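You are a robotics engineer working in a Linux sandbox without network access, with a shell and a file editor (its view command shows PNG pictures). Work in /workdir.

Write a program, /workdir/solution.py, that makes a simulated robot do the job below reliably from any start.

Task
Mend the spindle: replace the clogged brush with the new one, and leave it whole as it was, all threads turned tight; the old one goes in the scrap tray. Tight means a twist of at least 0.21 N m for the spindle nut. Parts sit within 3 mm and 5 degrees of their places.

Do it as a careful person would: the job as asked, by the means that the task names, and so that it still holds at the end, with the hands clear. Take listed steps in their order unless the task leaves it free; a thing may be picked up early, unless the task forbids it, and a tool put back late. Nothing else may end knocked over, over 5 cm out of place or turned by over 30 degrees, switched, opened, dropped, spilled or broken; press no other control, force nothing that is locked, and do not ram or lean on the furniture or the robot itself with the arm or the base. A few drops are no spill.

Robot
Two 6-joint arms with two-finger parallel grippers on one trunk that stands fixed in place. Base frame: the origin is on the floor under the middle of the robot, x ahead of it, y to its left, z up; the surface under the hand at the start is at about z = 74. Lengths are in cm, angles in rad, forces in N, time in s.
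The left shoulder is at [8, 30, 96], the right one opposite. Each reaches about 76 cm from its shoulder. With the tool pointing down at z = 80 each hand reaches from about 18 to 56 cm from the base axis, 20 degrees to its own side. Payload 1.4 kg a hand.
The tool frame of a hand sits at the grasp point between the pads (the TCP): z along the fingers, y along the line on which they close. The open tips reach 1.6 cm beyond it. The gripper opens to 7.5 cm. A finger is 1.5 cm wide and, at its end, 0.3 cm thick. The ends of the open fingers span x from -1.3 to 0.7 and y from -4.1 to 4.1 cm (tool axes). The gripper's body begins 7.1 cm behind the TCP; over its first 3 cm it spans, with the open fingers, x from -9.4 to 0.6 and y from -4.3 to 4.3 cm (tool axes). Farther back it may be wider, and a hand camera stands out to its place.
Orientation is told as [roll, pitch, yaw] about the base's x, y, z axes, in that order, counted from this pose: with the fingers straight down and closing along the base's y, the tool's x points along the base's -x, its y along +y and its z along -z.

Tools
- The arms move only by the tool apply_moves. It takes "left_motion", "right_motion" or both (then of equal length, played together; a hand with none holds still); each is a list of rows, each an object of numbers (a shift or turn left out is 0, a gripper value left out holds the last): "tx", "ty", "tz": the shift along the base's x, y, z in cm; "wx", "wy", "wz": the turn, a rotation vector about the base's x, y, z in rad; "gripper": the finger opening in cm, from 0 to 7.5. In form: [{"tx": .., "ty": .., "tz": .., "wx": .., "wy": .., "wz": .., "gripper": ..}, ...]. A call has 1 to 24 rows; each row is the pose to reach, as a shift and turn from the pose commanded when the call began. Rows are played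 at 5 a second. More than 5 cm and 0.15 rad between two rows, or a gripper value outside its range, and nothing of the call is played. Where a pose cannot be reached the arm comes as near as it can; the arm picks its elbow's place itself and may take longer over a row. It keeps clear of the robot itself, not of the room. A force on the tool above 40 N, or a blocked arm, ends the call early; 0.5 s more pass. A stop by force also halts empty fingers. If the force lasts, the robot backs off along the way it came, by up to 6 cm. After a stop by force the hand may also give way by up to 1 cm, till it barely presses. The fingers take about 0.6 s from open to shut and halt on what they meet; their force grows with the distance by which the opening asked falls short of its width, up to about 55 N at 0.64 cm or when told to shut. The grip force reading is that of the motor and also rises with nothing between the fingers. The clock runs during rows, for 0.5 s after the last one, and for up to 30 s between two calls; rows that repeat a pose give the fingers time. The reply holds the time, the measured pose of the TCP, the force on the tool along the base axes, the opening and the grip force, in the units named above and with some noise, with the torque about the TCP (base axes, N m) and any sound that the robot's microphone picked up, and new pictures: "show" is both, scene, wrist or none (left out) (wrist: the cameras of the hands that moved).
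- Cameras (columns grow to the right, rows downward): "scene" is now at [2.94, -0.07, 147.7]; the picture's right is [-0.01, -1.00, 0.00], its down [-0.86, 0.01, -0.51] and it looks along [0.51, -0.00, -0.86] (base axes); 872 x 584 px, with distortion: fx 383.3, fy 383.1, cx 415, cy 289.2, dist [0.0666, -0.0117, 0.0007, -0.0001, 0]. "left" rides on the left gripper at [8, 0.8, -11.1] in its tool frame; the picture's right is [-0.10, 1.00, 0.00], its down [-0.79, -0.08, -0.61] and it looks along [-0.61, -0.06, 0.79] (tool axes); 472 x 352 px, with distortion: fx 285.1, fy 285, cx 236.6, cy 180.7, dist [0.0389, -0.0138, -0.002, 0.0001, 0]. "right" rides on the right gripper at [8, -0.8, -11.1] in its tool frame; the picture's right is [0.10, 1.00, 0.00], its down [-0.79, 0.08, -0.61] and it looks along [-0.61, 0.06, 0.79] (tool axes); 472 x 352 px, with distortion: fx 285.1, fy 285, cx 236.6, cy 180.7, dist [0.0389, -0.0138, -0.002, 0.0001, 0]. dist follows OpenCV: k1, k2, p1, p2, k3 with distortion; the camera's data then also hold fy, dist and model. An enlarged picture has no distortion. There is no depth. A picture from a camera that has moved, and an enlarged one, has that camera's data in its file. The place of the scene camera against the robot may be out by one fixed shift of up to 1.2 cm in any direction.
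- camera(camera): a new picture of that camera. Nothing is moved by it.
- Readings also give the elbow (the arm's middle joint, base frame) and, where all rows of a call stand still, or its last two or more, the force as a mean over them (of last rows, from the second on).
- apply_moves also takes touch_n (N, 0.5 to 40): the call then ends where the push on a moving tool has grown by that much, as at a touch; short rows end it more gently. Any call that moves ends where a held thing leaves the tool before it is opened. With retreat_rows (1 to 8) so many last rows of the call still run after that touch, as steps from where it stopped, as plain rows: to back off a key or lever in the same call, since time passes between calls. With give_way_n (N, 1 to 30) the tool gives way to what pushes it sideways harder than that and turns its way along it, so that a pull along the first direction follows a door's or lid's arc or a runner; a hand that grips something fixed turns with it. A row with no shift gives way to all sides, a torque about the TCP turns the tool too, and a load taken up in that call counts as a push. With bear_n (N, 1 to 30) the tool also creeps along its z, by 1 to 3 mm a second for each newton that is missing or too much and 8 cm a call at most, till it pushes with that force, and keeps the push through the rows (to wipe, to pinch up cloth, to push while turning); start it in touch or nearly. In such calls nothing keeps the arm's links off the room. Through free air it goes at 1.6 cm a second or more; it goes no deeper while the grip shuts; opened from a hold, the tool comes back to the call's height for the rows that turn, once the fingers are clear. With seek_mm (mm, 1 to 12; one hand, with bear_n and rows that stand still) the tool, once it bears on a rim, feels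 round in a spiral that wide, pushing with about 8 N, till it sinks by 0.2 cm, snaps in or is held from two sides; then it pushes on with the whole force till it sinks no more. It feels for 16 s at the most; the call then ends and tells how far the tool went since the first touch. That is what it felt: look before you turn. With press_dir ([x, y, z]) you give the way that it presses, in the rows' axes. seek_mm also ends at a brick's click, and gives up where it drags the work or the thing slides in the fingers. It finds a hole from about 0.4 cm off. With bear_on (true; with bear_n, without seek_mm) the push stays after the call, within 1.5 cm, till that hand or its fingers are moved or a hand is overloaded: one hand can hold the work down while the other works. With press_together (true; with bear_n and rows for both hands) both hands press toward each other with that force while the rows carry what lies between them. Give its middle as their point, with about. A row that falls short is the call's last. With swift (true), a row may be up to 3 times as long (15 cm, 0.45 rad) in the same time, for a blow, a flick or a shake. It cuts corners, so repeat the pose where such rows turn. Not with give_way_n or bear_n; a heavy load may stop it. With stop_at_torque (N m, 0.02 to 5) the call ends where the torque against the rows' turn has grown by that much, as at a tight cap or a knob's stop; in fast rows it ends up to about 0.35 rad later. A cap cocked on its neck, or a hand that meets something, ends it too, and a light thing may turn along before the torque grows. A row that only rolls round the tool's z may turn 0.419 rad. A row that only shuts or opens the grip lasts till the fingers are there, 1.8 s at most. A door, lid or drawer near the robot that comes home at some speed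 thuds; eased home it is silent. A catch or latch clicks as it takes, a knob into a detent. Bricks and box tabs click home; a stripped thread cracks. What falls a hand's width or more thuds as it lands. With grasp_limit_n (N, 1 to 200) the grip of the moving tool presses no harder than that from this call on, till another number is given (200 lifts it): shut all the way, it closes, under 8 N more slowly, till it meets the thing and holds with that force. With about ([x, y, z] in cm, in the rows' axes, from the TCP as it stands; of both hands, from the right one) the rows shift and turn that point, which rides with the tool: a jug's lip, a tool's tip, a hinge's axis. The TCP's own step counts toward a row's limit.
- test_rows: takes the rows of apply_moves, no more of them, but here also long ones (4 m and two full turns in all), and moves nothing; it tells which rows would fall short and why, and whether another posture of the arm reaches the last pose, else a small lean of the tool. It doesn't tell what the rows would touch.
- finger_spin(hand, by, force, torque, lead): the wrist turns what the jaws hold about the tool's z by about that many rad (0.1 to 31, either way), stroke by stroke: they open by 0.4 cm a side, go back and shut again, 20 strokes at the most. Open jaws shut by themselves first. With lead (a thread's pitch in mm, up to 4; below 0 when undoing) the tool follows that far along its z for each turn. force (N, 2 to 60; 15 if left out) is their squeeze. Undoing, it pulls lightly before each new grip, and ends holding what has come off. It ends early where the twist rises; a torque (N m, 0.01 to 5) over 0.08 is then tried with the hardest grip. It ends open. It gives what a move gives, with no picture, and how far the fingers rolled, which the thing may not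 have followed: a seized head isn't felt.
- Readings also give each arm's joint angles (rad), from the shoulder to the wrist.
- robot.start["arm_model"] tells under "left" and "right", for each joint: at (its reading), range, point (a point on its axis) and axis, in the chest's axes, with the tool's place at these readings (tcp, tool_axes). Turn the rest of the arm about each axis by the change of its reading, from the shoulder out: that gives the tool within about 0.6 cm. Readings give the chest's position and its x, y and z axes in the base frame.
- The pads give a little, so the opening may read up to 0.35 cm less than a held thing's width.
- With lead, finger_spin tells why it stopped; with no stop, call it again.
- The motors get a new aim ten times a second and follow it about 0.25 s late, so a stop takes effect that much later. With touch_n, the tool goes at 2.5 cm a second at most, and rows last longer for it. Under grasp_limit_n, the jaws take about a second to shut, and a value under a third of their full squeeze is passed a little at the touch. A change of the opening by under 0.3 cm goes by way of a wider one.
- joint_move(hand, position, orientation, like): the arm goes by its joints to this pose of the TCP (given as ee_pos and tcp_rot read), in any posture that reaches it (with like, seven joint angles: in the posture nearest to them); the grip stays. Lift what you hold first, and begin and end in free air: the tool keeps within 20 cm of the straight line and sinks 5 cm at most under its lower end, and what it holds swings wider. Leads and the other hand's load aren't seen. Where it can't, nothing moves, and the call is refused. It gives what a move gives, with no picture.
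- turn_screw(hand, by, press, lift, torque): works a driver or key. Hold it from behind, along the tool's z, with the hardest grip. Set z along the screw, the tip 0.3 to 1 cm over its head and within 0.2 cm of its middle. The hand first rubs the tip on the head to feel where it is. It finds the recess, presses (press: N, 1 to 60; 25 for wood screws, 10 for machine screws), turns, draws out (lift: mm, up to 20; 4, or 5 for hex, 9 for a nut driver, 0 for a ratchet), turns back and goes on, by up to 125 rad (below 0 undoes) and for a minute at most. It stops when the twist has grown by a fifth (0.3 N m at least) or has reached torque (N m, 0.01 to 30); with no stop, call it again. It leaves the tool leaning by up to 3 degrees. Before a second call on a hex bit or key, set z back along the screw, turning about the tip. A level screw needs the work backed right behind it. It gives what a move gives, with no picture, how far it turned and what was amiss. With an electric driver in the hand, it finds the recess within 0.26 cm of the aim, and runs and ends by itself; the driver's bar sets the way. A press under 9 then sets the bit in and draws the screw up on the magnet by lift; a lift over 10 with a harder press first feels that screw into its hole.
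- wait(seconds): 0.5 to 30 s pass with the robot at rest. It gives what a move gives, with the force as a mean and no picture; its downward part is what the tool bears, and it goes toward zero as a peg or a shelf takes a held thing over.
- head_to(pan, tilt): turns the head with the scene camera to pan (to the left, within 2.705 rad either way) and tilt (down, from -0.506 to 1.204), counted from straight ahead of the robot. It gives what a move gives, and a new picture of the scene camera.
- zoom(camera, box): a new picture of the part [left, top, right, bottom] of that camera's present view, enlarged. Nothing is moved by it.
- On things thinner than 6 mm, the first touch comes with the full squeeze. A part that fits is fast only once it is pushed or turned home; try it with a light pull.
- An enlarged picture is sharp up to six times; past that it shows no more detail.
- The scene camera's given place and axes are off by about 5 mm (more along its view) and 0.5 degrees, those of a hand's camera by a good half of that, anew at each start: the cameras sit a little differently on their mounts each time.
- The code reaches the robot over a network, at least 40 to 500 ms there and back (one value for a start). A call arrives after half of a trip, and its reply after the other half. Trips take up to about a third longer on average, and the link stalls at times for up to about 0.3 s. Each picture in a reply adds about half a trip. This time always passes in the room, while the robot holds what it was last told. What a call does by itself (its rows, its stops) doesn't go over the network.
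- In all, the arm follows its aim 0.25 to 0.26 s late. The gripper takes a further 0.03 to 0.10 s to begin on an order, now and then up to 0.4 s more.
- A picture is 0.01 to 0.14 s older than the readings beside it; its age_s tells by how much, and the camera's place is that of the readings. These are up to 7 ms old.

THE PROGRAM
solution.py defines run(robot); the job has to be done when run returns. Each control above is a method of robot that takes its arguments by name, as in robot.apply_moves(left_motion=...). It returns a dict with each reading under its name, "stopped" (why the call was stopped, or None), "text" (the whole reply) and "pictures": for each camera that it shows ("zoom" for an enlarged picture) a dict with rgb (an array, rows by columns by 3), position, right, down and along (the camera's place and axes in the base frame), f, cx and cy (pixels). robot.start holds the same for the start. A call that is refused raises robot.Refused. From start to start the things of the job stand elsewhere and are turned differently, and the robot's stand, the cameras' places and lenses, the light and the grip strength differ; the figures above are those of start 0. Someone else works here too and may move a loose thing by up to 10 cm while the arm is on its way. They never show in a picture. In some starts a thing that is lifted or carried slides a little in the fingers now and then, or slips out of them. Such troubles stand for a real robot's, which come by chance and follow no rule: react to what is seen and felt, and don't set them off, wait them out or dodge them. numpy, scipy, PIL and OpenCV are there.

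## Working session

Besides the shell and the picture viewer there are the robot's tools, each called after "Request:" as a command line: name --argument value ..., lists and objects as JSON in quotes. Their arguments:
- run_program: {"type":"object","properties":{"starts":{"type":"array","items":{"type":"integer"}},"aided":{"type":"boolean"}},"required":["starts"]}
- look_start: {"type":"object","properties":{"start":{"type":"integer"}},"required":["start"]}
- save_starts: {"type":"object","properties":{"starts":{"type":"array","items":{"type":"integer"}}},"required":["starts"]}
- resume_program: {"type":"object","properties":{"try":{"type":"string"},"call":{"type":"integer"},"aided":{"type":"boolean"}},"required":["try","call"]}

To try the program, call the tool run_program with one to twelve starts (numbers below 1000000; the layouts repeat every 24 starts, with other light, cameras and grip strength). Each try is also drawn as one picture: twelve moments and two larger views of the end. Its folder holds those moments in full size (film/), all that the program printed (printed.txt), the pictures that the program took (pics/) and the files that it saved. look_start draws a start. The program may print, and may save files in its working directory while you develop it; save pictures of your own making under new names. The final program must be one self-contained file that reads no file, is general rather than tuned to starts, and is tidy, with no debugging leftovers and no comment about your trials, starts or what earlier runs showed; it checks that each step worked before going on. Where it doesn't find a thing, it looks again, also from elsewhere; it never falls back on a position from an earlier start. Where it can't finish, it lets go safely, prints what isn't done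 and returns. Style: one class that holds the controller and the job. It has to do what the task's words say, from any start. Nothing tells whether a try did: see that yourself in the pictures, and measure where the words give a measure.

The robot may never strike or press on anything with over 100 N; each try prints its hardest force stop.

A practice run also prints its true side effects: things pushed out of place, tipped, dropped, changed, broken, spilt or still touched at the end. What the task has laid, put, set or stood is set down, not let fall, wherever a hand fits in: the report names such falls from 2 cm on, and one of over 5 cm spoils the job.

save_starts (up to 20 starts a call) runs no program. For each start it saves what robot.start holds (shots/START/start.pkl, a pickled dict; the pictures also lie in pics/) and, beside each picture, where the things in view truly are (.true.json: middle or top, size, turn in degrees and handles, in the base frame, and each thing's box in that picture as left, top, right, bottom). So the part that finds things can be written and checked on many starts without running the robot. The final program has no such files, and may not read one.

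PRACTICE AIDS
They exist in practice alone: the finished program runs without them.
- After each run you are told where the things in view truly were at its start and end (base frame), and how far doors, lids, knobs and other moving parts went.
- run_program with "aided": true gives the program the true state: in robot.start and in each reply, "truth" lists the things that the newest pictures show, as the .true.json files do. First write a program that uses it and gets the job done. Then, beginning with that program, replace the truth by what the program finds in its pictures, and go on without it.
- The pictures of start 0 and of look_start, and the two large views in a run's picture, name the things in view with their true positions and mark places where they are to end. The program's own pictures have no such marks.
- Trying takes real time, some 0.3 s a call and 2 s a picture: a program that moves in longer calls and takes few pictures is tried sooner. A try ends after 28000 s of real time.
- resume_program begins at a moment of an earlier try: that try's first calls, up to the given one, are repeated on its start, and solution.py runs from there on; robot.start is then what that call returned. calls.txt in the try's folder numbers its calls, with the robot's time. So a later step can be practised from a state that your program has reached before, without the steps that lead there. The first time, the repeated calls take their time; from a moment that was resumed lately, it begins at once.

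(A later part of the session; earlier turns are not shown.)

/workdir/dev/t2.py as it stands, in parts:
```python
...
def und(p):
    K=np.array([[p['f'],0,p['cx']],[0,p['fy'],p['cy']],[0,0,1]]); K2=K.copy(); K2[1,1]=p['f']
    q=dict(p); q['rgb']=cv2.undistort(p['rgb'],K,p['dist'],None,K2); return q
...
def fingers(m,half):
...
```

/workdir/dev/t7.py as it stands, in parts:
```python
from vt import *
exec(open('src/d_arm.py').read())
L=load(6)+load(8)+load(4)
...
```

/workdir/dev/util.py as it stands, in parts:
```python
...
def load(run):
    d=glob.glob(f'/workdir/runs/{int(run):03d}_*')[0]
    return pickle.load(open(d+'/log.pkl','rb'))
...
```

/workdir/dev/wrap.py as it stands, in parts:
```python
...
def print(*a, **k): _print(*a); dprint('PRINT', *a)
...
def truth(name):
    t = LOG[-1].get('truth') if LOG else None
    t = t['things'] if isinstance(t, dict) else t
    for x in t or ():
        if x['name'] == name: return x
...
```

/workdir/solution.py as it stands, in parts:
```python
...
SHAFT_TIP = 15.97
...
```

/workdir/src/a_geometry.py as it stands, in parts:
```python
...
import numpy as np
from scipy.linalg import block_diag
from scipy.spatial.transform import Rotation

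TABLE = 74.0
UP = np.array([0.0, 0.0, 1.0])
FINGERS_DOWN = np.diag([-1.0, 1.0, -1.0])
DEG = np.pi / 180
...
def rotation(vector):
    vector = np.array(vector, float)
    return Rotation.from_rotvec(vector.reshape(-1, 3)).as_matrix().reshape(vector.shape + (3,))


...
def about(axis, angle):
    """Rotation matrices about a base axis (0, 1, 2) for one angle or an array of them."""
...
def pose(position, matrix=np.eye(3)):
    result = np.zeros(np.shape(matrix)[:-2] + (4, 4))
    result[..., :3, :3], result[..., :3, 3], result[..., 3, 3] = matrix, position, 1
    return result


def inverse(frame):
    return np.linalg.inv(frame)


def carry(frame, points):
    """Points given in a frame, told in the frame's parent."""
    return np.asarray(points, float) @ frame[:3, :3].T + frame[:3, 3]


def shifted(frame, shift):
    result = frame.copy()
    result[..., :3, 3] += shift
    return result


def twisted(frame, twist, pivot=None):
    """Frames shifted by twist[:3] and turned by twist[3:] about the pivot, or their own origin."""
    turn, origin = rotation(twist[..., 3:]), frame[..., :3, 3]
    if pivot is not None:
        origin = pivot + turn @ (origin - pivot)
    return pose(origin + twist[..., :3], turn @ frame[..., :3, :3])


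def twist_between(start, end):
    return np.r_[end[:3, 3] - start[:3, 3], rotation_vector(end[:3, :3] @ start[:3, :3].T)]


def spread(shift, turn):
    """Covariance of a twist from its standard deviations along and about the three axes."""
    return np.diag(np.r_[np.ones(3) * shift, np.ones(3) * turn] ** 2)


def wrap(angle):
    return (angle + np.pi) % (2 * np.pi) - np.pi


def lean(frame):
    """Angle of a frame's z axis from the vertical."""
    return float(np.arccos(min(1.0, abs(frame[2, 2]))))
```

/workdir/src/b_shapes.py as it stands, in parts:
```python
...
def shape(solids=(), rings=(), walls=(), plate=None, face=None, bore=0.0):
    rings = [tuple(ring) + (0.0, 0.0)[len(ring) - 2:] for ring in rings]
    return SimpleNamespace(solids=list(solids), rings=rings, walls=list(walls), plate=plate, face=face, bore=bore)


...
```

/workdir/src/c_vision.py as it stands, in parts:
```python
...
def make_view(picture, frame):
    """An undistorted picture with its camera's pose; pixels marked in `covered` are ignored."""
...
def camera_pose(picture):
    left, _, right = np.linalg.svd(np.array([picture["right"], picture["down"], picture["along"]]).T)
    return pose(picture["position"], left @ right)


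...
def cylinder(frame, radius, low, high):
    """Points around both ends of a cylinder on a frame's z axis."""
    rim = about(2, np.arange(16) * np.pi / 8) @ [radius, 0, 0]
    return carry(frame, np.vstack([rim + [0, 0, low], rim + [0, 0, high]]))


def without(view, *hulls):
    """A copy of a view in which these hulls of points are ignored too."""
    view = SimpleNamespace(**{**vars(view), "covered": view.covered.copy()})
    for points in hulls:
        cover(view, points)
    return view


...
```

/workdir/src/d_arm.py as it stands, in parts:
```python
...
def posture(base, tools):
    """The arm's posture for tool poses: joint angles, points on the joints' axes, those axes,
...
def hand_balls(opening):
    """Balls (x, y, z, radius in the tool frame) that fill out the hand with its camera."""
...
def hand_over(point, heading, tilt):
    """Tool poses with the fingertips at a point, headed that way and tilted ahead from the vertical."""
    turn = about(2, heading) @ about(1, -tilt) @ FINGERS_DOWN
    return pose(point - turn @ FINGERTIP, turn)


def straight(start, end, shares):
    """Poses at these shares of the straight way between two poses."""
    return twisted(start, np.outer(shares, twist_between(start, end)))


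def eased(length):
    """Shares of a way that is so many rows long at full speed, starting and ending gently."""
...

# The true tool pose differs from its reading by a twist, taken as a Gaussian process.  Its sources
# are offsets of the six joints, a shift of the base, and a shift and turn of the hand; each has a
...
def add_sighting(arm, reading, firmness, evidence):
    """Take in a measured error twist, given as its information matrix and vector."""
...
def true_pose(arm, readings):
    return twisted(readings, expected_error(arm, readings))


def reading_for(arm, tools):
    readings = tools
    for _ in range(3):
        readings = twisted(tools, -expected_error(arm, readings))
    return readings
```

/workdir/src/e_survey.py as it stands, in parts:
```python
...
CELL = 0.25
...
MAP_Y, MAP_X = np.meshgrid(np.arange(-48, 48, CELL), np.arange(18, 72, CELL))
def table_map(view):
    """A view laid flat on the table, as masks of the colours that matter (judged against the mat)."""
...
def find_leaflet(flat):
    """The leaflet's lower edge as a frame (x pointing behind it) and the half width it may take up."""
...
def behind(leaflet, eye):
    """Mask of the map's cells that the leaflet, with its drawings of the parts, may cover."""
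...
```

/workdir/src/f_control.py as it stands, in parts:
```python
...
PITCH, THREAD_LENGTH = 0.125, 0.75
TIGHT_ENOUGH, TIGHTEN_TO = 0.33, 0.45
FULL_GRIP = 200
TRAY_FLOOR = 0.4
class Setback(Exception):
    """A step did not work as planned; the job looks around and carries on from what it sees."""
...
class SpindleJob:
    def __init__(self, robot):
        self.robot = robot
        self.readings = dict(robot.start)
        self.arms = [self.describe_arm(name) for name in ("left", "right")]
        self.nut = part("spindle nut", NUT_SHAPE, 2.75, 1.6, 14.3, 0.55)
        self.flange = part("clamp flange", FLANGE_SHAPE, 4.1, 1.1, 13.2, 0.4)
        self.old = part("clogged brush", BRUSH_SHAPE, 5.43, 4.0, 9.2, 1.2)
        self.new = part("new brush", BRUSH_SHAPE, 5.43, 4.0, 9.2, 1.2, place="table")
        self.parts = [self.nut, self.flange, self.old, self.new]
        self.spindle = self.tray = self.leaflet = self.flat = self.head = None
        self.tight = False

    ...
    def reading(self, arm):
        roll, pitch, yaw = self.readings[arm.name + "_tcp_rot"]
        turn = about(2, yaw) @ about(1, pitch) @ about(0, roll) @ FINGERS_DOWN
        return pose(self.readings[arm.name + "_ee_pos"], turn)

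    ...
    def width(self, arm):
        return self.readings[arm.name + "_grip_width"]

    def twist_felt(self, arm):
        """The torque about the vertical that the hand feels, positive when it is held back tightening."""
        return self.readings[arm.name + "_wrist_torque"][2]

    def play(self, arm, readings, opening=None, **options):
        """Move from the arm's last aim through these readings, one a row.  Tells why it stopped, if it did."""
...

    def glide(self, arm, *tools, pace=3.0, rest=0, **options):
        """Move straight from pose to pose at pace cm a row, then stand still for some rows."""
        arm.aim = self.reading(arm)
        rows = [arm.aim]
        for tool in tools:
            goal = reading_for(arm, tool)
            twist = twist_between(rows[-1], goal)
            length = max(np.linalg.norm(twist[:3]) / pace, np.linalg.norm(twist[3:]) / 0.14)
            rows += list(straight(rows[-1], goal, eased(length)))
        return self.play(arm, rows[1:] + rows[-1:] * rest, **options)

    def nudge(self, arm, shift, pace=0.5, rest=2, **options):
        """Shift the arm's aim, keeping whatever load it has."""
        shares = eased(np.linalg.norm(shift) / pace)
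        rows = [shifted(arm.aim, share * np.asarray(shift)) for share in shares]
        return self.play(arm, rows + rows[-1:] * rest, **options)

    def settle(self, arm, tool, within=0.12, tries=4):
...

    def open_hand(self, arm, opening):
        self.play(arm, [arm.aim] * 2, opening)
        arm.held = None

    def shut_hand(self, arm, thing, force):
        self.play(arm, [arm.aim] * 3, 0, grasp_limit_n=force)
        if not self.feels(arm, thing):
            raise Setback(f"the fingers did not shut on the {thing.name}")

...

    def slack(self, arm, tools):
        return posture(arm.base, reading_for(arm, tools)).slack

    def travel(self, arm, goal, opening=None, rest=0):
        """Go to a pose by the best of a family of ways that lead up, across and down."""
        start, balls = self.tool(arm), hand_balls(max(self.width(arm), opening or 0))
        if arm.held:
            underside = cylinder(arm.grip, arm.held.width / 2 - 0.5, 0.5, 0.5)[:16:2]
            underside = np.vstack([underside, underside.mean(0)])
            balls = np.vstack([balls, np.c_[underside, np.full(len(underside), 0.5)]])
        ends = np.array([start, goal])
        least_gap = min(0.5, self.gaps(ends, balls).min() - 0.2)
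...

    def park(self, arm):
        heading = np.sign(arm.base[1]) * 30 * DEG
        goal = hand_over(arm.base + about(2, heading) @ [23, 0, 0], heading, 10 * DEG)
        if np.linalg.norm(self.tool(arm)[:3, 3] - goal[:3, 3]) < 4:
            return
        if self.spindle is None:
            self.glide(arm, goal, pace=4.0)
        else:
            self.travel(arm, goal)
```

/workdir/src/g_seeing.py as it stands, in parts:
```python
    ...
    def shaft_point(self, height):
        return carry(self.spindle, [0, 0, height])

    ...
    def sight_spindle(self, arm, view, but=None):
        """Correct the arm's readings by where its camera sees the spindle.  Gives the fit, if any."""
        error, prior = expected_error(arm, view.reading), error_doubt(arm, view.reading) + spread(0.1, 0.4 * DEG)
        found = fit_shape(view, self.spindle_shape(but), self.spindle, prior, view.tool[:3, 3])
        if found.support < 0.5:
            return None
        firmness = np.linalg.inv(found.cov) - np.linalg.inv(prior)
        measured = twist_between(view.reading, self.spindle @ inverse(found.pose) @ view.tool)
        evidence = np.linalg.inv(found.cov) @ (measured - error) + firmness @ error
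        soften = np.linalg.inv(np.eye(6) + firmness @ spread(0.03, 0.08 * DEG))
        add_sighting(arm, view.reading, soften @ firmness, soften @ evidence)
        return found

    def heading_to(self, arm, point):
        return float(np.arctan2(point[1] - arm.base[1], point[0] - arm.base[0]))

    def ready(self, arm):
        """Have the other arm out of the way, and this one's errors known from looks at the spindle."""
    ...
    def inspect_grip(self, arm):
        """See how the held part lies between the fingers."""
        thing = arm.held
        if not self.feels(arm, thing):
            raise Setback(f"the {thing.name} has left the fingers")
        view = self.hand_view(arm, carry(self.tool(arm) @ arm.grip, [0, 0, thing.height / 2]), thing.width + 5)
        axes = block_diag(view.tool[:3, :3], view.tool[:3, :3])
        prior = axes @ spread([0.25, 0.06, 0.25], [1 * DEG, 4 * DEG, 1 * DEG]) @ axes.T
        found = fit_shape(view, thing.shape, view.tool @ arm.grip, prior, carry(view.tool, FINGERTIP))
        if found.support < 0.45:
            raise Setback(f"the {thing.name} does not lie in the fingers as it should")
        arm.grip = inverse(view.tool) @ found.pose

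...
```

```bash
cd /workdir && cp -r src /tmp/src_v1 && python - <<'E'
s=open('src/a_geometry.py').read()
s=s.replace('''from scipy.linalg import block_diag
''','''from scipy.linalg import block_diag
from scipy.ndimage import gaussian_filter1d
from scipy.sparse import coo_matrix
from scipy.sparse.csgraph import dijkstra
''')
open('src/a_geometry.py','w').write(s)

s=open('src/d_arm.py').read()
s=s.replace('''# The true tool pose differs''','''def cheapest_way(points, cost, start, goal):
    """Indices of the cheapest way between two nodes of a 3-d grid, or None.  cost is by the cm."""
    nodes = np.arange(cost.size).reshape(cost.shape)
    padded = np.pad(nodes, 1, constant_values=-1)
    points, flat, links = points.reshape(-1, 3), cost.ravel(), []
    for i, j, k in np.ndindex(2, 3, 3):
        onward = padded[i + 1:, j:, k:][:cost.shape[0], :cost.shape[1], :cost.shape[2]]
        a, b = nodes[onward >= 0], onward[onward >= 0]
        links.append((a, b, (0.3 + np.linalg.norm(points[a] - points[b], axis=1)) * (flat[a] + flat[b])))
    a, b, weight = map(np.concatenate, zip(*links))
    open_ = np.isfinite(weight)
    graph = coo_matrix((weight[open_], (a[open_], b[open_])), shape=(cost.size,) * 2)
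    _, before = dijkstra(graph, indices=nodes[start], return_predecessors=True)
    way = [nodes[goal]]
    while way[-1] != nodes[start]:
        if before[way[-1]] < 0:
            return None
        way.append(before[way[-1]])
    return np.array(np.unravel_index(way[::-1], cost.shape)).T


# The true tool pose differs''')
open('src/d_arm.py','w').write(s)

s=open('src/f_control.py').read()
a=s.index('    def glide('); b=s.index('    def open_hand(')
s=s[:a]+'''    def glide(self, arm, *tools, pace=3.0, rest=0, **options):
        """Move straight from pose to pose at pace cm a row, then stand still for some rows."""
        rows = [arm.aim]
        for tool in tools:
            goal = reading_for(arm, tool)
            twist = twist_between(rows[-1], goal)
            length = max(np.linalg.norm(twist[:3]) / pace, np.linalg.norm(twist[3:]) / 0.14)
            rows += list(straight(rows[-1], goal, eased(length)))
        return self.play(arm, rows[1:] + rows[-1:] * rest, **options)

    def nudge(self, arm, shift, pace=0.5, rest=2, **options):
        """Shift the arm's aim, keeping whatever load it has."""
        shares = eased(np.linalg.norm(shift) / pace)
        rows = [shifted(arm.aim, share * np.asarray(shift)) for share in shares]
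        return self.play(arm, rows + rows[-1:] * rest, **options)

'''+s[b:]
a=s.index('    def travel('); b=s.index('    def park(')
s=s[:a]+'''    def riders(self, arm, opening):
        """Balls that fill out the hand and the underside of what it holds."""
        balls = hand_balls(max(self.width(arm), opening or 0))
        if arm.held is None:
            return balls
        rim = cylinder(arm.grip, arm.held.width / 2 - 0.5, 0.5, arm.held.height - 0.5)[::2]
        ends = carry(arm.grip, [[0, 0, 0.5], [0, 0, arm.held.height - 0.5]])
        return np.vstack([balls, np.c_[np.vstack([rim, ends]), np.full(len(rim) + 2, 0.5)]])

    def travel(self, arm, goal, opening=None, rest=0):
        """Go to a pose by a clear way within reach.  A held part is kept low over the table."""
        start, balls = true_pose(arm, arm.aim), self.riders(arm, opening)
        twist = twist_between(start, goal)

        def tools_at(ways):
            """Poses for rows of: the share of the way across, the height, a pull toward the shoulder."""
            tools = straight(start, goal, ways[:, 0])
            back = (arm.base - tools[:, :3, 3]) * [1, 1, 0]
            tools = shifted(tools, back * (ways[:, 2] / np.linalg.norm(back, axis=1))[:, None])
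            tools[:, 2, 3] = ways[:, 1]
            return tools

        shares = np.linspace(0, 1, 2 + int(max(np.linalg.norm(twist[:2]) / 1.6, np.linalg.norm(twist[3:]) / 0.12)))
        heights = np.unique(np.r_[TABLE + np.arange(3, 28, 1.5), start[2, 3], goal[2, 3]])
        grid = np.stack(np.meshgrid(shares, heights, np.arange(0, 12.1, 2), indexing="ij"), axis=-1)
        first, last = (0, heights.searchsorted(start[2, 3]), 0), (-1, heights.searchsorted(goal[2, 3]), 0)
        tools = tools_at(grid.reshape(-1, 3)).reshape(grid.shape[:3] + (4, 4))
        gaps, slack = self.gaps(tools, balls), self.slack(arm, tools)
        above = self.headroom(tools, balls)
        cost = 1 + 3 * (np.maximum(0, 1.8 - gaps) ** 2).sum(-1) + 40 * np.maximum(0, 0.08 - slack)
        cost += abs(above - 3.5) / 3 if arm.held else np.maximum(0, 7 - above) / 2
        cost[(gaps < np.minimum(0.5, np.minimum(gaps[first], gaps[last]) - 0.1)).any(-1)
             | (slack < min(0.0, slack[first], slack[last])) | (above < min(1.5, above[first], above[last]))] = np.inf
        way = cheapest_way(tools[..., :3, 3], cost, first, last)
        if way is None:
            raise Setback("there is no clear way for the hand")
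        way = grid[tuple(way.T)]
        way[1:-1] = gaussian_filter1d(way, 0.7, axis=0, mode="nearest")[1:-1]
        tools = tools_at(way)
        steps = np.array([twist_between(a, b) for a, b in zip(tools, tools[1:])])
        rows = np.maximum(np.linalg.norm(steps[:, :3], axis=1) / (2.0 if arm.held else 3.2),
                          np.linalg.norm(steps[:, 3:], axis=1) / 0.12)
        reached = np.r_[0, np.cumsum(rows + 1e-6)]
        wanted = eased(reached[-1]) * reached[-1]
        rows = list(reading_for(arm, tools_at(np.array([np.interp(wanted, reached, each) for each in way.T]).T)))
        stopped = self.play(arm, rows + rows[-1:] * rest, opening)
        if stopped:
            raise Setback(f"the hand was stopped on its way ({stopped})")
        lag = twist_between(arm.aim, self.reading(arm))
        if rest:
            arm.aim = twisted(arm.aim, lag * (1.0 if np.linalg.norm(lag[:3]) > 1.5 else 0.2))

'''+s[b:]
s=s.replace('''    def slack(self, arm, tools):''','''    def headroom(self, tools, balls):
        """Least height of balls that ride on the tool above the table."""
        return (tools[..., 2, :3] @ balls[:, :3].T - balls[:, 3]).min(-1) + tools[..., 2, 3] - TABLE

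    def slack(self, arm, tools):''')
s=s.replace('''1.6, 14.3, 0.55)''','''1.6, 14.3, 0.4)''').replace("1.1, 13.2, 0.4)","1.1, 13.2, 0.2)")
open('src/f_control.py','w').write(s)

s=open('src/g_seeing.py').read()
s=s.replace('''        add_sighting(arm, view.reading, soften @ firmness, soften @ evidence)
''','''        add_sighting(arm, view.reading, soften @ firmness, soften @ evidence)
        found.now = true_pose(arm, view.reading) @ inverse(view.tool) @ found.pose
''')
s=s.replace("spread([0.25, 0.06, 0.25], [1 * DEG, 4 * DEG, 1 * DEG])","spread([0.35, 0.06, 0.35], [1 * DEG, 5 * DEG, 1 * DEG])")
open('src/g_seeing.py','w').write(s)
E
cat > src/h_steps.py <<'E'

    # ------------------------------------------------------------------------ planning

    def site(self, thing, place, spot=None):
        """Where a part stands at a place, and how far it has to rise from there to be clear."""
        if place == "spindle":
            return SimpleNamespace(point=self.shaft_point(thing.seat), rise=SHAFT_TIP + 1.1 - thing.seat)
        if place == "tray":
            return SimpleNamespace(point=carry(self.tray, [0, 0, TRAY_FLOOR]) if spot is None else spot, rise=4.3)
        return SimpleNamespace(point=spot, rise=thing.height - thing.hold_at + 2.0)

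    def site_of(self, thing):
        return self.site(thing, thing.place, None if thing.place == "spindle" else thing.pose[:3, 3])

    def stance(self, arm, thing, grip, site):
        """Cost and tool pose of the best heading for a hand that has a part so in its grip at a site."""
        aside = np.arange(-90, 91, 10) * DEG
        hand = inverse(grip)
        ahead = self.heading_to(arm, site.point) - np.arctan2(-hand[0, 1], hand[1, 1])
        tools = pose(site.point, about(2, ahead + aside)) @ hand
        column = np.array([shifted(tools, UP * share * site.rise) for share in (0, 0.5, 1)])
        slack = self.slack(arm, column).min(0)
        gaps = self.gaps(column, hand_balls(thing.opening), thing).min(0)
        cost = aside ** 2 + 2 * (np.maximum(0, 1.6 - gaps) ** 2).sum(-1) + 15 * np.maximum(0, 0.15 - slack)
        cost[(slack < 0.02) | (gaps.min(-1) < 0)] = np.inf
        return cost.min(), tools[cost.argmin()]

    def plan(self, thing, *sites, steepest=35):
        """The arm and grip that serve best at all these sites, or None."""
        best = None
        for arm in self.arms:
            for tilt in (12, 16, 20, 25, 30, 35):
                grip = inverse(hand_over(UP * thing.hold_at, 0.0, tilt * DEG))
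                cost = ((tilt - 12) / 10) ** 2 + (1.0 if not arm.sightings else 0.0)
                cost += sum(self.stance(arm, thing, grip, site)[0] for site in sites)
                if tilt <= steepest and cost < (best.cost if best else np.inf):
                    best = SimpleNamespace(cost=cost, arm=arm, grip=grip)
        return best

    def free_spots(self):
        """Spots on the mat with room for a part and the hand: near the spindle, far from the table's edge."""
        mat = cv2.morphologyEx(self.flat.mat.astype(np.uint8), cv2.MORPH_CLOSE, np.ones((7, 7)))
        mat[behind(self.leaflet, self.flat.eye)] = 0
        room = CELL * cv2.distanceTransform(np.pad(mat, 1), cv2.DIST_L2, 5)[1:-1, 1:-1]
        for each in self.parts:
            if each.place == "table" and each.pose is not None:
                room = np.minimum(room, np.hypot(MAP_X - each.pose[0, 3], MAP_Y - each.pose[1, 3]) - each.width / 2)
        spots = np.dstack([MAP_X, MAP_Y, 0 * MAP_X + TABLE, room])[::8, ::8].reshape(-1, 4)
        spots = spots[spots[:, 3] > 3.5]
        away = spots[:, :3] - self.spindle[:3, 3]
        cost = 0.25 * np.linalg.norm(away, axis=1) + 0.2 * np.maximum(0, -away[:, 0]) + np.maximum(0, 6 - spots[:, 3])
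        return spots[np.argsort(cost), :3]

    def way_station(self, thing, onward, steepest):
        """A free spot to which a part can be taken and from which it can go on to the onward site."""
        options = []
        for rank, spot in enumerate(self.free_spots()[:120]):
            site = self.site(thing, "table", spot)
            there = self.plan(thing, self.site_of(thing), site)
            further = there and self.plan(thing, site, onward, steepest=steepest)
            if further:
                options.append((there.cost + further.cost + 0.15 * rank, rank, there, site))
            if len(options) == 10:
                break
        if not options:
            raise Setback(f"there is no place within reach for the {thing.name}")
        return min(options)[2:]

    # ------------------------------------------------------------------------ handling

    def sink(self, arm, tool, what, pace=1.0):
        """Go over a pose and straight down to it."""
        over = tool.copy()
        over[2, 3] = self.tool(arm)[2, 3]
        if self.glide(arm, over, tool, pace=pace, rest=2) or self.tool(arm)[2, 3] - tool[2, 3] > 0.8:
            raise Setback(f"the hand met something on its way down to the {what}")

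    def reach_for(self, arm, thing, grip):
        """Bring the open fingers around a part, looking at it on the way."""
        self.ready(arm)
        for _ in range(3):
            site = self.site_of(thing)
            cost, tool = self.stance(arm, thing, grip, site)
            if cost == np.inf:
                raise Setback(f"the {thing.name} is out of the {arm.name} hand's reach")
            self.travel(arm, shifted(tool, UP * site.rise), thing.opening, rest=2)
            if thing.place == "spindle":
                self.height_over_seat(arm, thing)
                break
            self.find_loose(arm, thing)
            shift = thing.pose[:3, 3] - site.point
            tool = shifted(tool, shift)
            if np.linalg.norm(shift) < 1.2:
                break
        self.sink(arm, tool, thing.name)

    def lift(self, arm, thing, standing, rise):
        """With the fingers shut on a part that stands at a point, take it straight up."""
        arm.held, arm.grip = thing, inverse(self.tool(arm)) @ pose(standing)
        thing.place = "hand"
        stopped = self.glide(arm, shifted(self.tool(arm), UP * rise), pace=1.0, rest=2)
        if stopped:
            raise Setback(f"the {thing.name} did not come up ({stopped})")
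        self.inspect_grip(arm)

    def take(self, arm, thing, grip):
        self.reach_for(arm, thing, grip)
        site = self.site_of(thing)
        self.shut_hand(arm, thing, FULL_GRIP)
        self.lift(arm, thing, site.point, site.rise + 0.3)

    def hover(self, arm, site):
        """Carry the held part to above a site and see how it lies in the fingers."""
        cost, tool = self.stance(arm, arm.held, arm.grip, site)
        if cost == np.inf:
            raise Setback(f"the hand cannot bring the {arm.held.name} to its place")
        self.travel(arm, shifted(tool, UP * site.rise), rest=2)
        self.inspect_grip(arm)

    def held_pose(self, arm):
        return self.tool(arm) @ arm.grip

    def upright_at(self, arm, point):
        """The tool pose, headed as now, that has the held part upright on a point."""
        held = self.held_pose(arm)
        return pose(point, rotation(np.cross(held[:3, 2], UP)) @ held[:3, :3]) @ inverse(arm.grip)

    def set_down(self, arm, place, site):
        """Stand the held part on the table or in the tray, let go and rise."""
        thing = arm.held
        self.hover(arm, site)
        if place == "tray":
            self.find_tray(arm)
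            site = self.site(thing, "tray")
        tool = self.upright_at(arm, site.point)
        self.sink(arm, shifted(tool, UP * 0.6), place)
        self.glide(arm, shifted(tool, UP * -0.35), pace=0.4, rest=2)
        standing = self.held_pose(arm)[:3, 3]
        if not self.feels(arm, thing) or standing[2] > site.point[2] + 0.8:
            raise Setback(f"the {thing.name} did not come down")
        self.open_hand(arm, thing.width + 1.6)
        thing.place, thing.pose = place, pose(np.r_[standing[:2], site.point[2]])
        self.glide(arm, shifted(self.tool(arm), UP * site.rise), pace=1.5)

    def try_shaft(self, arm, aside):
        """Line the held part's bore up with the shaft's tip and lower it.  True if it went on."""
        thing = arm.held
        view = self.hand_view(arm, self.shaft_point(12), 20)
        view = without(view, cylinder(view.tool @ arm.grip, thing.width / 2 + 0.3, -0.1, thing.height))
        seen = self.sight_spindle(arm, view)
        if seen is None:
            raise Setback("the hand's camera did not find the spindle")
        tip = carry(seen.now, [0, 0, SHAFT_TIP])
        target = tip + about(2, self.hand_heading(arm)) @ aside
        self.glide(arm, self.upright_at(arm, target + UP * 0.55), pace=0.5, rest=2)
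        for _ in range(4):
            miss = target - self.held_pose(arm)[:3, 3]
            if np.linalg.norm(miss[:2]) < 0.07:
                break
            self.nudge(arm, np.r_[0.8 * miss[:2], 0.3 * (miss[2] + 0.4)])
        self.nudge(arm, UP * (tip[2] - 1.0 - (true_pose(arm, arm.aim) @ arm.grip)[2, 3]), pace=0.3)
        self.inspect_grip(arm)
        if tip[2] - self.held_pose(arm)[2, 3] > 0.45:
            return True
        self.glide(arm, self.upright_at(arm, np.r_[self.held_pose(arm)[:2, 3], tip[2] + 1.3]), pace=0.6, rest=2)
        self.inspect_grip(arm)
        return False

    def slide_on(self, arm):
        """Put the held part onto the shaft and slide it down as far as it goes."""
        thing = arm.held
        self.hover(arm, self.site(thing, "spindle"))
        asides = [(0, 0, 0), (0, 0, 0), (-0.17, 0, 0), (0.17, 0, 0), (0, 0.17, 0), (0, -0.17, 0)]
        if not any(self.try_shaft(arm, aside) for aside in asides):
            raise Setback(f"the {thing.name} did not go onto the shaft")
        rest = self.shaft_point(thing.seat + (THREAD_LENGTH if thing is self.nut else 0))
        for press in (0.35, 1.0):
            self.glide(arm, self.upright_at(arm, rest - UP * press), pace=0.6, rest=2)
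            if self.held_pose(arm)[2, 3] - rest[2] < 0.45:
                return
        raise Setback(f"the {thing.name} stuck on the shaft")

    def leave_on_shaft(self, arm, thing):
        self.open_hand(arm, thing.opening)
        thing.place = "spindle"
        self.glide(arm, shifted(self.tool(arm), UP * self.site_of(thing).rise), pace=1.5, rest=2)
        if self.height_over_seat(arm, thing) > 0.2:
            raise Setback(f"the {thing.name} is not down on its seat")

    # ------------------------------------------------------------------------ the nut

    def nut_pose(self, rise, heading, tilt):
        fingertips = self.shaft_point(self.nut.seat + self.nut.hold_at) + np.multiply.outer(rise, UP)
        return hand_over(fingertips, heading, tilt)

    def sweep(self, arm):
        """The tilt and the range of headings with which an arm can turn the nut farthest."""
        ahead, aside = self.heading_to(arm, self.spindle[:3, 3]), np.arange(-80, 81, 5) * DEG
        best = None
        for tilt in np.array([12, 16, 20, 25]) * DEG:
            tools = np.array([self.nut_pose(rise, ahead + aside, tilt) for rise in (0.0, THREAD_LENGTH + 0.5)])
            gaps = self.gaps(tools, hand_balls(4.2), self.nut)
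            fine = ((self.slack(arm, tools) > 0.05) & (np.delete(gaps, 2, -1).min(-1) > 1)).all(0)
            runs = np.split(np.arange(len(aside)), np.flatnonzero(~fine))
            run = max((each[fine[each]] for each in runs), key=len)
            merit = len(run) - 15 * tilt
            if len(run) > 6 and (best is None or merit > best.merit):
                low, high = ahead + aside[run[[0, -1]]]
                best = SimpleNamespace(merit=merit, tilt=tilt, low=low, high=high, middle=(low + high) / 2,
                                       lead=PITCH * (high - low) / (2 * np.pi))
        if best is None:
            raise Setback(f"the {arm.name} hand cannot turn the nut")
        return best

    def hand_heading(self, arm):
        tool = self.tool(arm)
        return float(np.arctan2(-tool[0, 1], tool[1, 1]))

    def swing(self, arm, start, end, rises, tilt, pace, **options):
        """Turn the hand about the shaft from one heading to another, from one rise of the nut to another."""
        shares = eased(abs(end - start) / pace)
        tools = self.nut_pose(rises[0] + shares * (rises[1] - rises[0]), start + shares * (end - start), tilt)
        rows = list(reading_for(arm, tools))
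        return self.play(arm, rows + rows[-1:], swift=pace > 0.14, **options)

    def regrip(self, arm, heading, rise, tilt, force):
        """Let go of the nut, swing round to a heading and take hold again."""
        self.open_hand(arm, self.nut.width + 1.4)
        now = heading + wrap(self.hand_heading(arm) - heading)
        if self.swing(arm, now, heading, (rise, rise), tilt, 0.33):
            raise Setback("the hand met something at the nut")
        self.shut_hand(arm, self.nut, force)

    def go_to_nut(self, arm, sweep):
        """Bring the open fingers around the nut on the shaft, and tell how high it is above its seat."""
        self.travel(arm, self.nut_pose(2.6, sweep.middle, sweep.tilt), self.nut.opening, rest=2)
        rise = self.height_over_seat(arm, self.nut, THREAD_LENGTH / 2)
        self.sink(arm, self.nut_pose(rise, sweep.middle, sweep.tilt), self.nut.name)
        return rise

    def unscrew(self, arm):
        """Turn the nut off its thread and lift it clear of the shaft."""
        self.ready(arm)
        sweep = self.sweep(arm)
        rise = self.go_to_nut(arm, sweep)
        self.tight = False
        for _ in range(6):
            for _ in range(max(1, int(np.ceil((THREAD_LENGTH + 0.02 - rise) / sweep.lead)))):
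                self.regrip(arm, sweep.low, rise, sweep.tilt, FULL_GRIP if rise < 0.08 else 30)
                if self.swing(arm, sweep.low, sweep.high, (rise, rise + sweep.lead), sweep.tilt, 0.28):
                    raise Setback("the hand was stopped while it turned the nut")
                rise = min(rise + sweep.lead, THREAD_LENGTH)
            self.regrip(arm, sweep.middle, rise, sweep.tilt, FULL_GRIP)
            before = self.tool(arm)[2, 3]
            self.nudge(arm, UP * 0.9, pace=0.3)
            gain = self.tool(arm)[2, 3] - before
            if gain > 0.4:
                self.lift(arm, self.nut, self.shaft_point(self.nut.seat + rise + gain),
                          self.site_of(self.nut).rise + 0.3 - rise - gain)
                return
            self.nudge(arm, UP * -0.9, pace=0.3)
            self.open_hand(arm, self.nut.opening)
            rise = self.height_over_seat(arm, self.nut, rise)
        raise Setback("the nut did not come off")

    def screw_down(self, arm, sweep, rise):
        """With the open fingers around the nut, run it down its thread and tighten it."""
        for stroke in range(32):
            self.regrip(arm, sweep.high, rise, sweep.tilt, 30)
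            low = rise - (0.3 if rise > THREAD_LENGTH - 0.15 else 0.0)
            stopped = self.swing(arm, sweep.high, sweep.low, (low, low - sweep.lead), sweep.tilt, 0.28,
                                 stop_at_torque=0.2)
            resisted = stopped or self.twist_felt(arm) > 0.22
            rise = max(0.0, rise - sweep.lead)
            if resisted or stroke % 4 == 3:
                self.open_hand(arm, self.nut.opening)
                rise = self.height_over_seat(arm, self.nut, rise)
                if resisted and rise < 0.1:
                    break
        else:
            raise Setback("the nut did not run down")
        heading, most = sweep.middle + 0.3, 0.0
        self.regrip(arm, heading, 0.0, sweep.tilt, FULL_GRIP)
        for _ in range(16):
            self.swing(arm, heading, heading - 0.05, (0, 0), sweep.tilt, 0.05)
            heading -= 0.05
            most = max(most, self.twist_felt(arm))
            if most > TIGHTEN_TO:
                break
        self.tight = most > TIGHT_ENOUGH
        print(f"The nut took a twist of {most:.2f} N m.")
        self.leave_on_shaft(arm, self.nut)

    # ------------------------------------------------------------------------ the steps

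    def take_off(self, thing):
        """Take a part off the shaft and stand it on the mat."""
        plan, site = self.way_station(thing, self.site(thing, "spindle"), 20)
        if thing is self.nut:
            self.unscrew(plan.arm)
        else:
            self.take(plan.arm, thing, plan.grip)
        self.set_down(plan.arm, "table", site)

    def bring(self, thing, place):
        """Bring a part to the tray or onto the shaft, or to a spot from which the other arm can."""
        goal, steepest = self.site(thing, place), 35 if place == "tray" else 25
        plan = self.plan(thing, self.site_of(thing), goal, steepest=steepest)
        if plan is None:
            plan, goal = self.way_station(thing, goal, steepest)
            place = "table"
        arm = plan.arm
        self.take(arm, thing, plan.grip)
        if place != "spindle":
            self.set_down(arm, place, goal)
            return
        self.slide_on(arm)
        if thing is self.nut:
            self.open_hand(arm, thing.opening)
            thing.place = "spindle"
            self.screw_down(arm, self.sweep(arm), self.height_over_seat(arm, thing, THREAD_LENGTH))
        else:
            self.leave_on_shaft(arm, thing)

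    def step(self):
        """Do the next thing that is missing.  False when nothing is."""
        if self.old.place == "spindle" and self.nut.place == "spindle":
            self.take_off(self.nut)
        elif self.old.place == "spindle" and self.flange.place == "spindle":
            self.take_off(self.flange)
        elif self.old.place != "tray":
            self.bring(self.old, "tray")
        elif self.new.place != "spindle":
            self.bring(self.new, "spindle")
        elif self.flange.place != "spindle":
            self.bring(self.flange, "spindle")
        elif self.nut.place != "spindle":
            self.bring(self.nut, "spindle")
        else:
            return False
        return True

    def work(self):
        for arm in self.arms:
            self.learn_mount(arm)
        self.survey()
        while self.step():
            pass
        self.survey()
E
cat > dev/mock.py <<'E'
# planning-only mock: ideal arms, vision replaced by belief.  usage: mock.py starts...
import sys; sys.path.insert(0,'/workdir/dev')
from t2 import und
from util import *
import time, lay, traceback
exec(''.join(open(f).read() for f in sorted(glob.glob('/workdir/src/[a-y]_*.py'))))
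class Fake:
    class Refused(Exception): pass
    def __init__(s,i):
        s.start=pickle.load(open(f'/workdir/shots/{i}/start.pkl','rb')); s.t=0; s.path=[]
        s.T={h:pose(s.start[h+'_ee_pos'],about(2,s.start[h+'_tcp_rot'][2])@about(1,s.start[h+'_tcp_rot'][1])@about(0,s.start[h+'_tcp_rot'][0])@FINGERS_DOWN) for h in('left','right')}; s.w=dict(left=7.5,right=7.5)
    def apply_moves(s,left_motion=None,right_motion=None,swift=False,**k):
        h='left' if left_motion else 'right'; rows=left_motion or right_motion; assert 1<=len(rows)<=24
        P=[s.T[h]]+[twisted(s.T[h],np.array([r[k] for k in 'tx ty tz wx wy wz'.split()])) for r in rows]
        for a,b in zip(P,P[1:]):
            d=twist_between(a,b); m=3 if swift else 1
            assert np.linalg.norm(d[:3])<=5*m and np.linalg.norm(d[3:])<=.15*m,d
        arm=[a for a in s.job.arms if a.name==h][0]; sl=posture(arm.base,np.array(P[1:])).slack.min()
        if sl<0: s.notes.append('slack %.2f in %s'%(sl,sys._getframe(4).f_code.co_name))
        s.T[h]=P[-1]; s.t+=.2*len(rows)+.8; s.path+=[(h,p,arm.held and arm.held.name) for p in P[1:]]
        if 'gripper' in rows[0]: s.w[h]=max(rows[0]['gripper'],2.7)
        e=Rotation.from_matrix(P[-1][:3,:3]@FINGERS_DOWN).as_euler('xyz')
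        return {h+'_ee_pos':P[-1][:3,3],h+'_tcp_rot':e,h+'_grip_width':s.w[h],h+'_wrist_torque':[0,0,.5],'stopped':None}
class Mock(SpindleJob):
    def learn_mount(s,arm): arm.mount_known=True
    def hand_view(s,arm,*a,**k): return SimpleNamespace(tool=s.tool(arm),reading=s.reading(arm),covered=np.zeros((2,2),np.uint8),pose=np.eye(4),f=1,centre=np.zeros(2))
    def sight_spindle(s,arm,view,but=None): add_sighting(arm,view.reading,np.eye(6)*100,np.zeros(6)); return SimpleNamespace(now=s.spindle)
    def find_loose(s,*a): pass
    def find_tray(s,*a): pass
    def inspect_grip(s,*a): pass
    def feels(s,*a): return True
    def height_over_seat(s,arm,thing,expected=0): return 0.
    def set_down(s,arm,place,site,*a,**k):
        s.robot.notes.append('%s %s->%s %s t%.0f'%(arm.name[0].upper(),arm.held.name.split()[-1 if 'brush' not in arm.held.name else 0],place,(site.point-s.spindle[:3,3])[:2].round(),lean(s.tool(arm))/DEG)); super().set_down(arm,place,site,*a,**k)
    def slide_on(s,arm):
        s.robot.notes.append('%s %s->shaft t%.0f'%(arm.name[0].upper(),arm.held.name.split()[-1 if 'brush' not in arm.held.name else 0],lean(s.tool(arm))/DEG)); super().slide_on(arm)
    def survey(s):
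        for arm in s.arms: s.park(arm)
        if s.spindle is not None: return
        v=make_view(und(s.robot.start['pictures']['scene']),camera_pose(s.robot.start['pictures']['scene']))
        s.flat=table_map(v); s.leaflet=find_leaflet(s.flat); d=lay.truth(s.i)
        for k,x in lay.truth((s.i+24)%48 if (s.i+24)%48<40 else s.i).items(): d.setdefault(k,x)
        g=lambda n:np.r_[d[n]['centre'][:2],74]
        s.spindle=pose(g('spindle nut')); s.tray=pose(g('scrap tray'),about(2,d['scrap tray']['yaw']*DEG)); s.new.pose=pose(g('new brush'))
def mock(i):
    r=Fake(i); r.notes=[]; j=r.job=Mock(r); j.i=i; t=time.time()
    try:
        j.survey()
        while j.step(): pass
        j.survey()
    except Setback as e: r.notes.append('SETBACK %s in %s'%(e,[f.name for f in traceback.extract_tb(e.__traceback__)][2:]))
    return r,time.time()-t
if __name__=='__main__':
    _p=print; print=lambda *a:None
    for i in map(int,sys.argv[1:]):
        r,t=mock(i); _p(i,'cpu %.0f sim %.0f'%(t,r.t),' | '.join(r.notes),flush=True)
E
OMP_NUM_THREADS=1 OPENBLAS_NUM_THREADS=1 timeout 500 python dev/mock.py 0 1 2 3
```

```text
0 cpu 3 sim 323 R nut->table [-10.   4.] t12 | R flange->table [-10.  -4.] t16 | L clogged->tray [-2. 23.] t25 | R new->shaft t12 | R flange->shaft t16 | R nut->shaft t12
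1 cpu 3 sim 307 R nut->table [ -0. -13.] t20 | R flange->table [  6. -17.] t12 | R clogged->tray [-14.  16.] t12 | R new->shaft t16 | R flange->shaft t12 | R nut->shaft t12
2 cpu 5 sim 304 L nut->table [ -1. -13.] t20 | L flange->table [-11.  -1.] t16 | L clogged->tray [-2. 16.] t16 | L new->shaft t16 | L flange->shaft t16 | L nut->shaft t16
3 cpu 3 sim 304 R nut->table [ -1. -13.] t12 | R flange->table [ 7. 13.] t12 | R clogged->tray [-5. 22.] t12 | R new->shaft t12 | R flange->shaft t12 | R nut->shaft t12
```

```bash
cd /workdir && ls && wc -l src/*.py
```

```text
dev
pics
runs
shots
solution.py
src
start0
view
   91 src/a_geometry.py
   39 src/b_shapes.py
  210 src/c_vision.py
  175 src/d_arm.py
   71 src/e_survey.py
  201 src/f_control.py
  150 src/g_seeing.py
  349 src/h_steps.py
 1286 total
```

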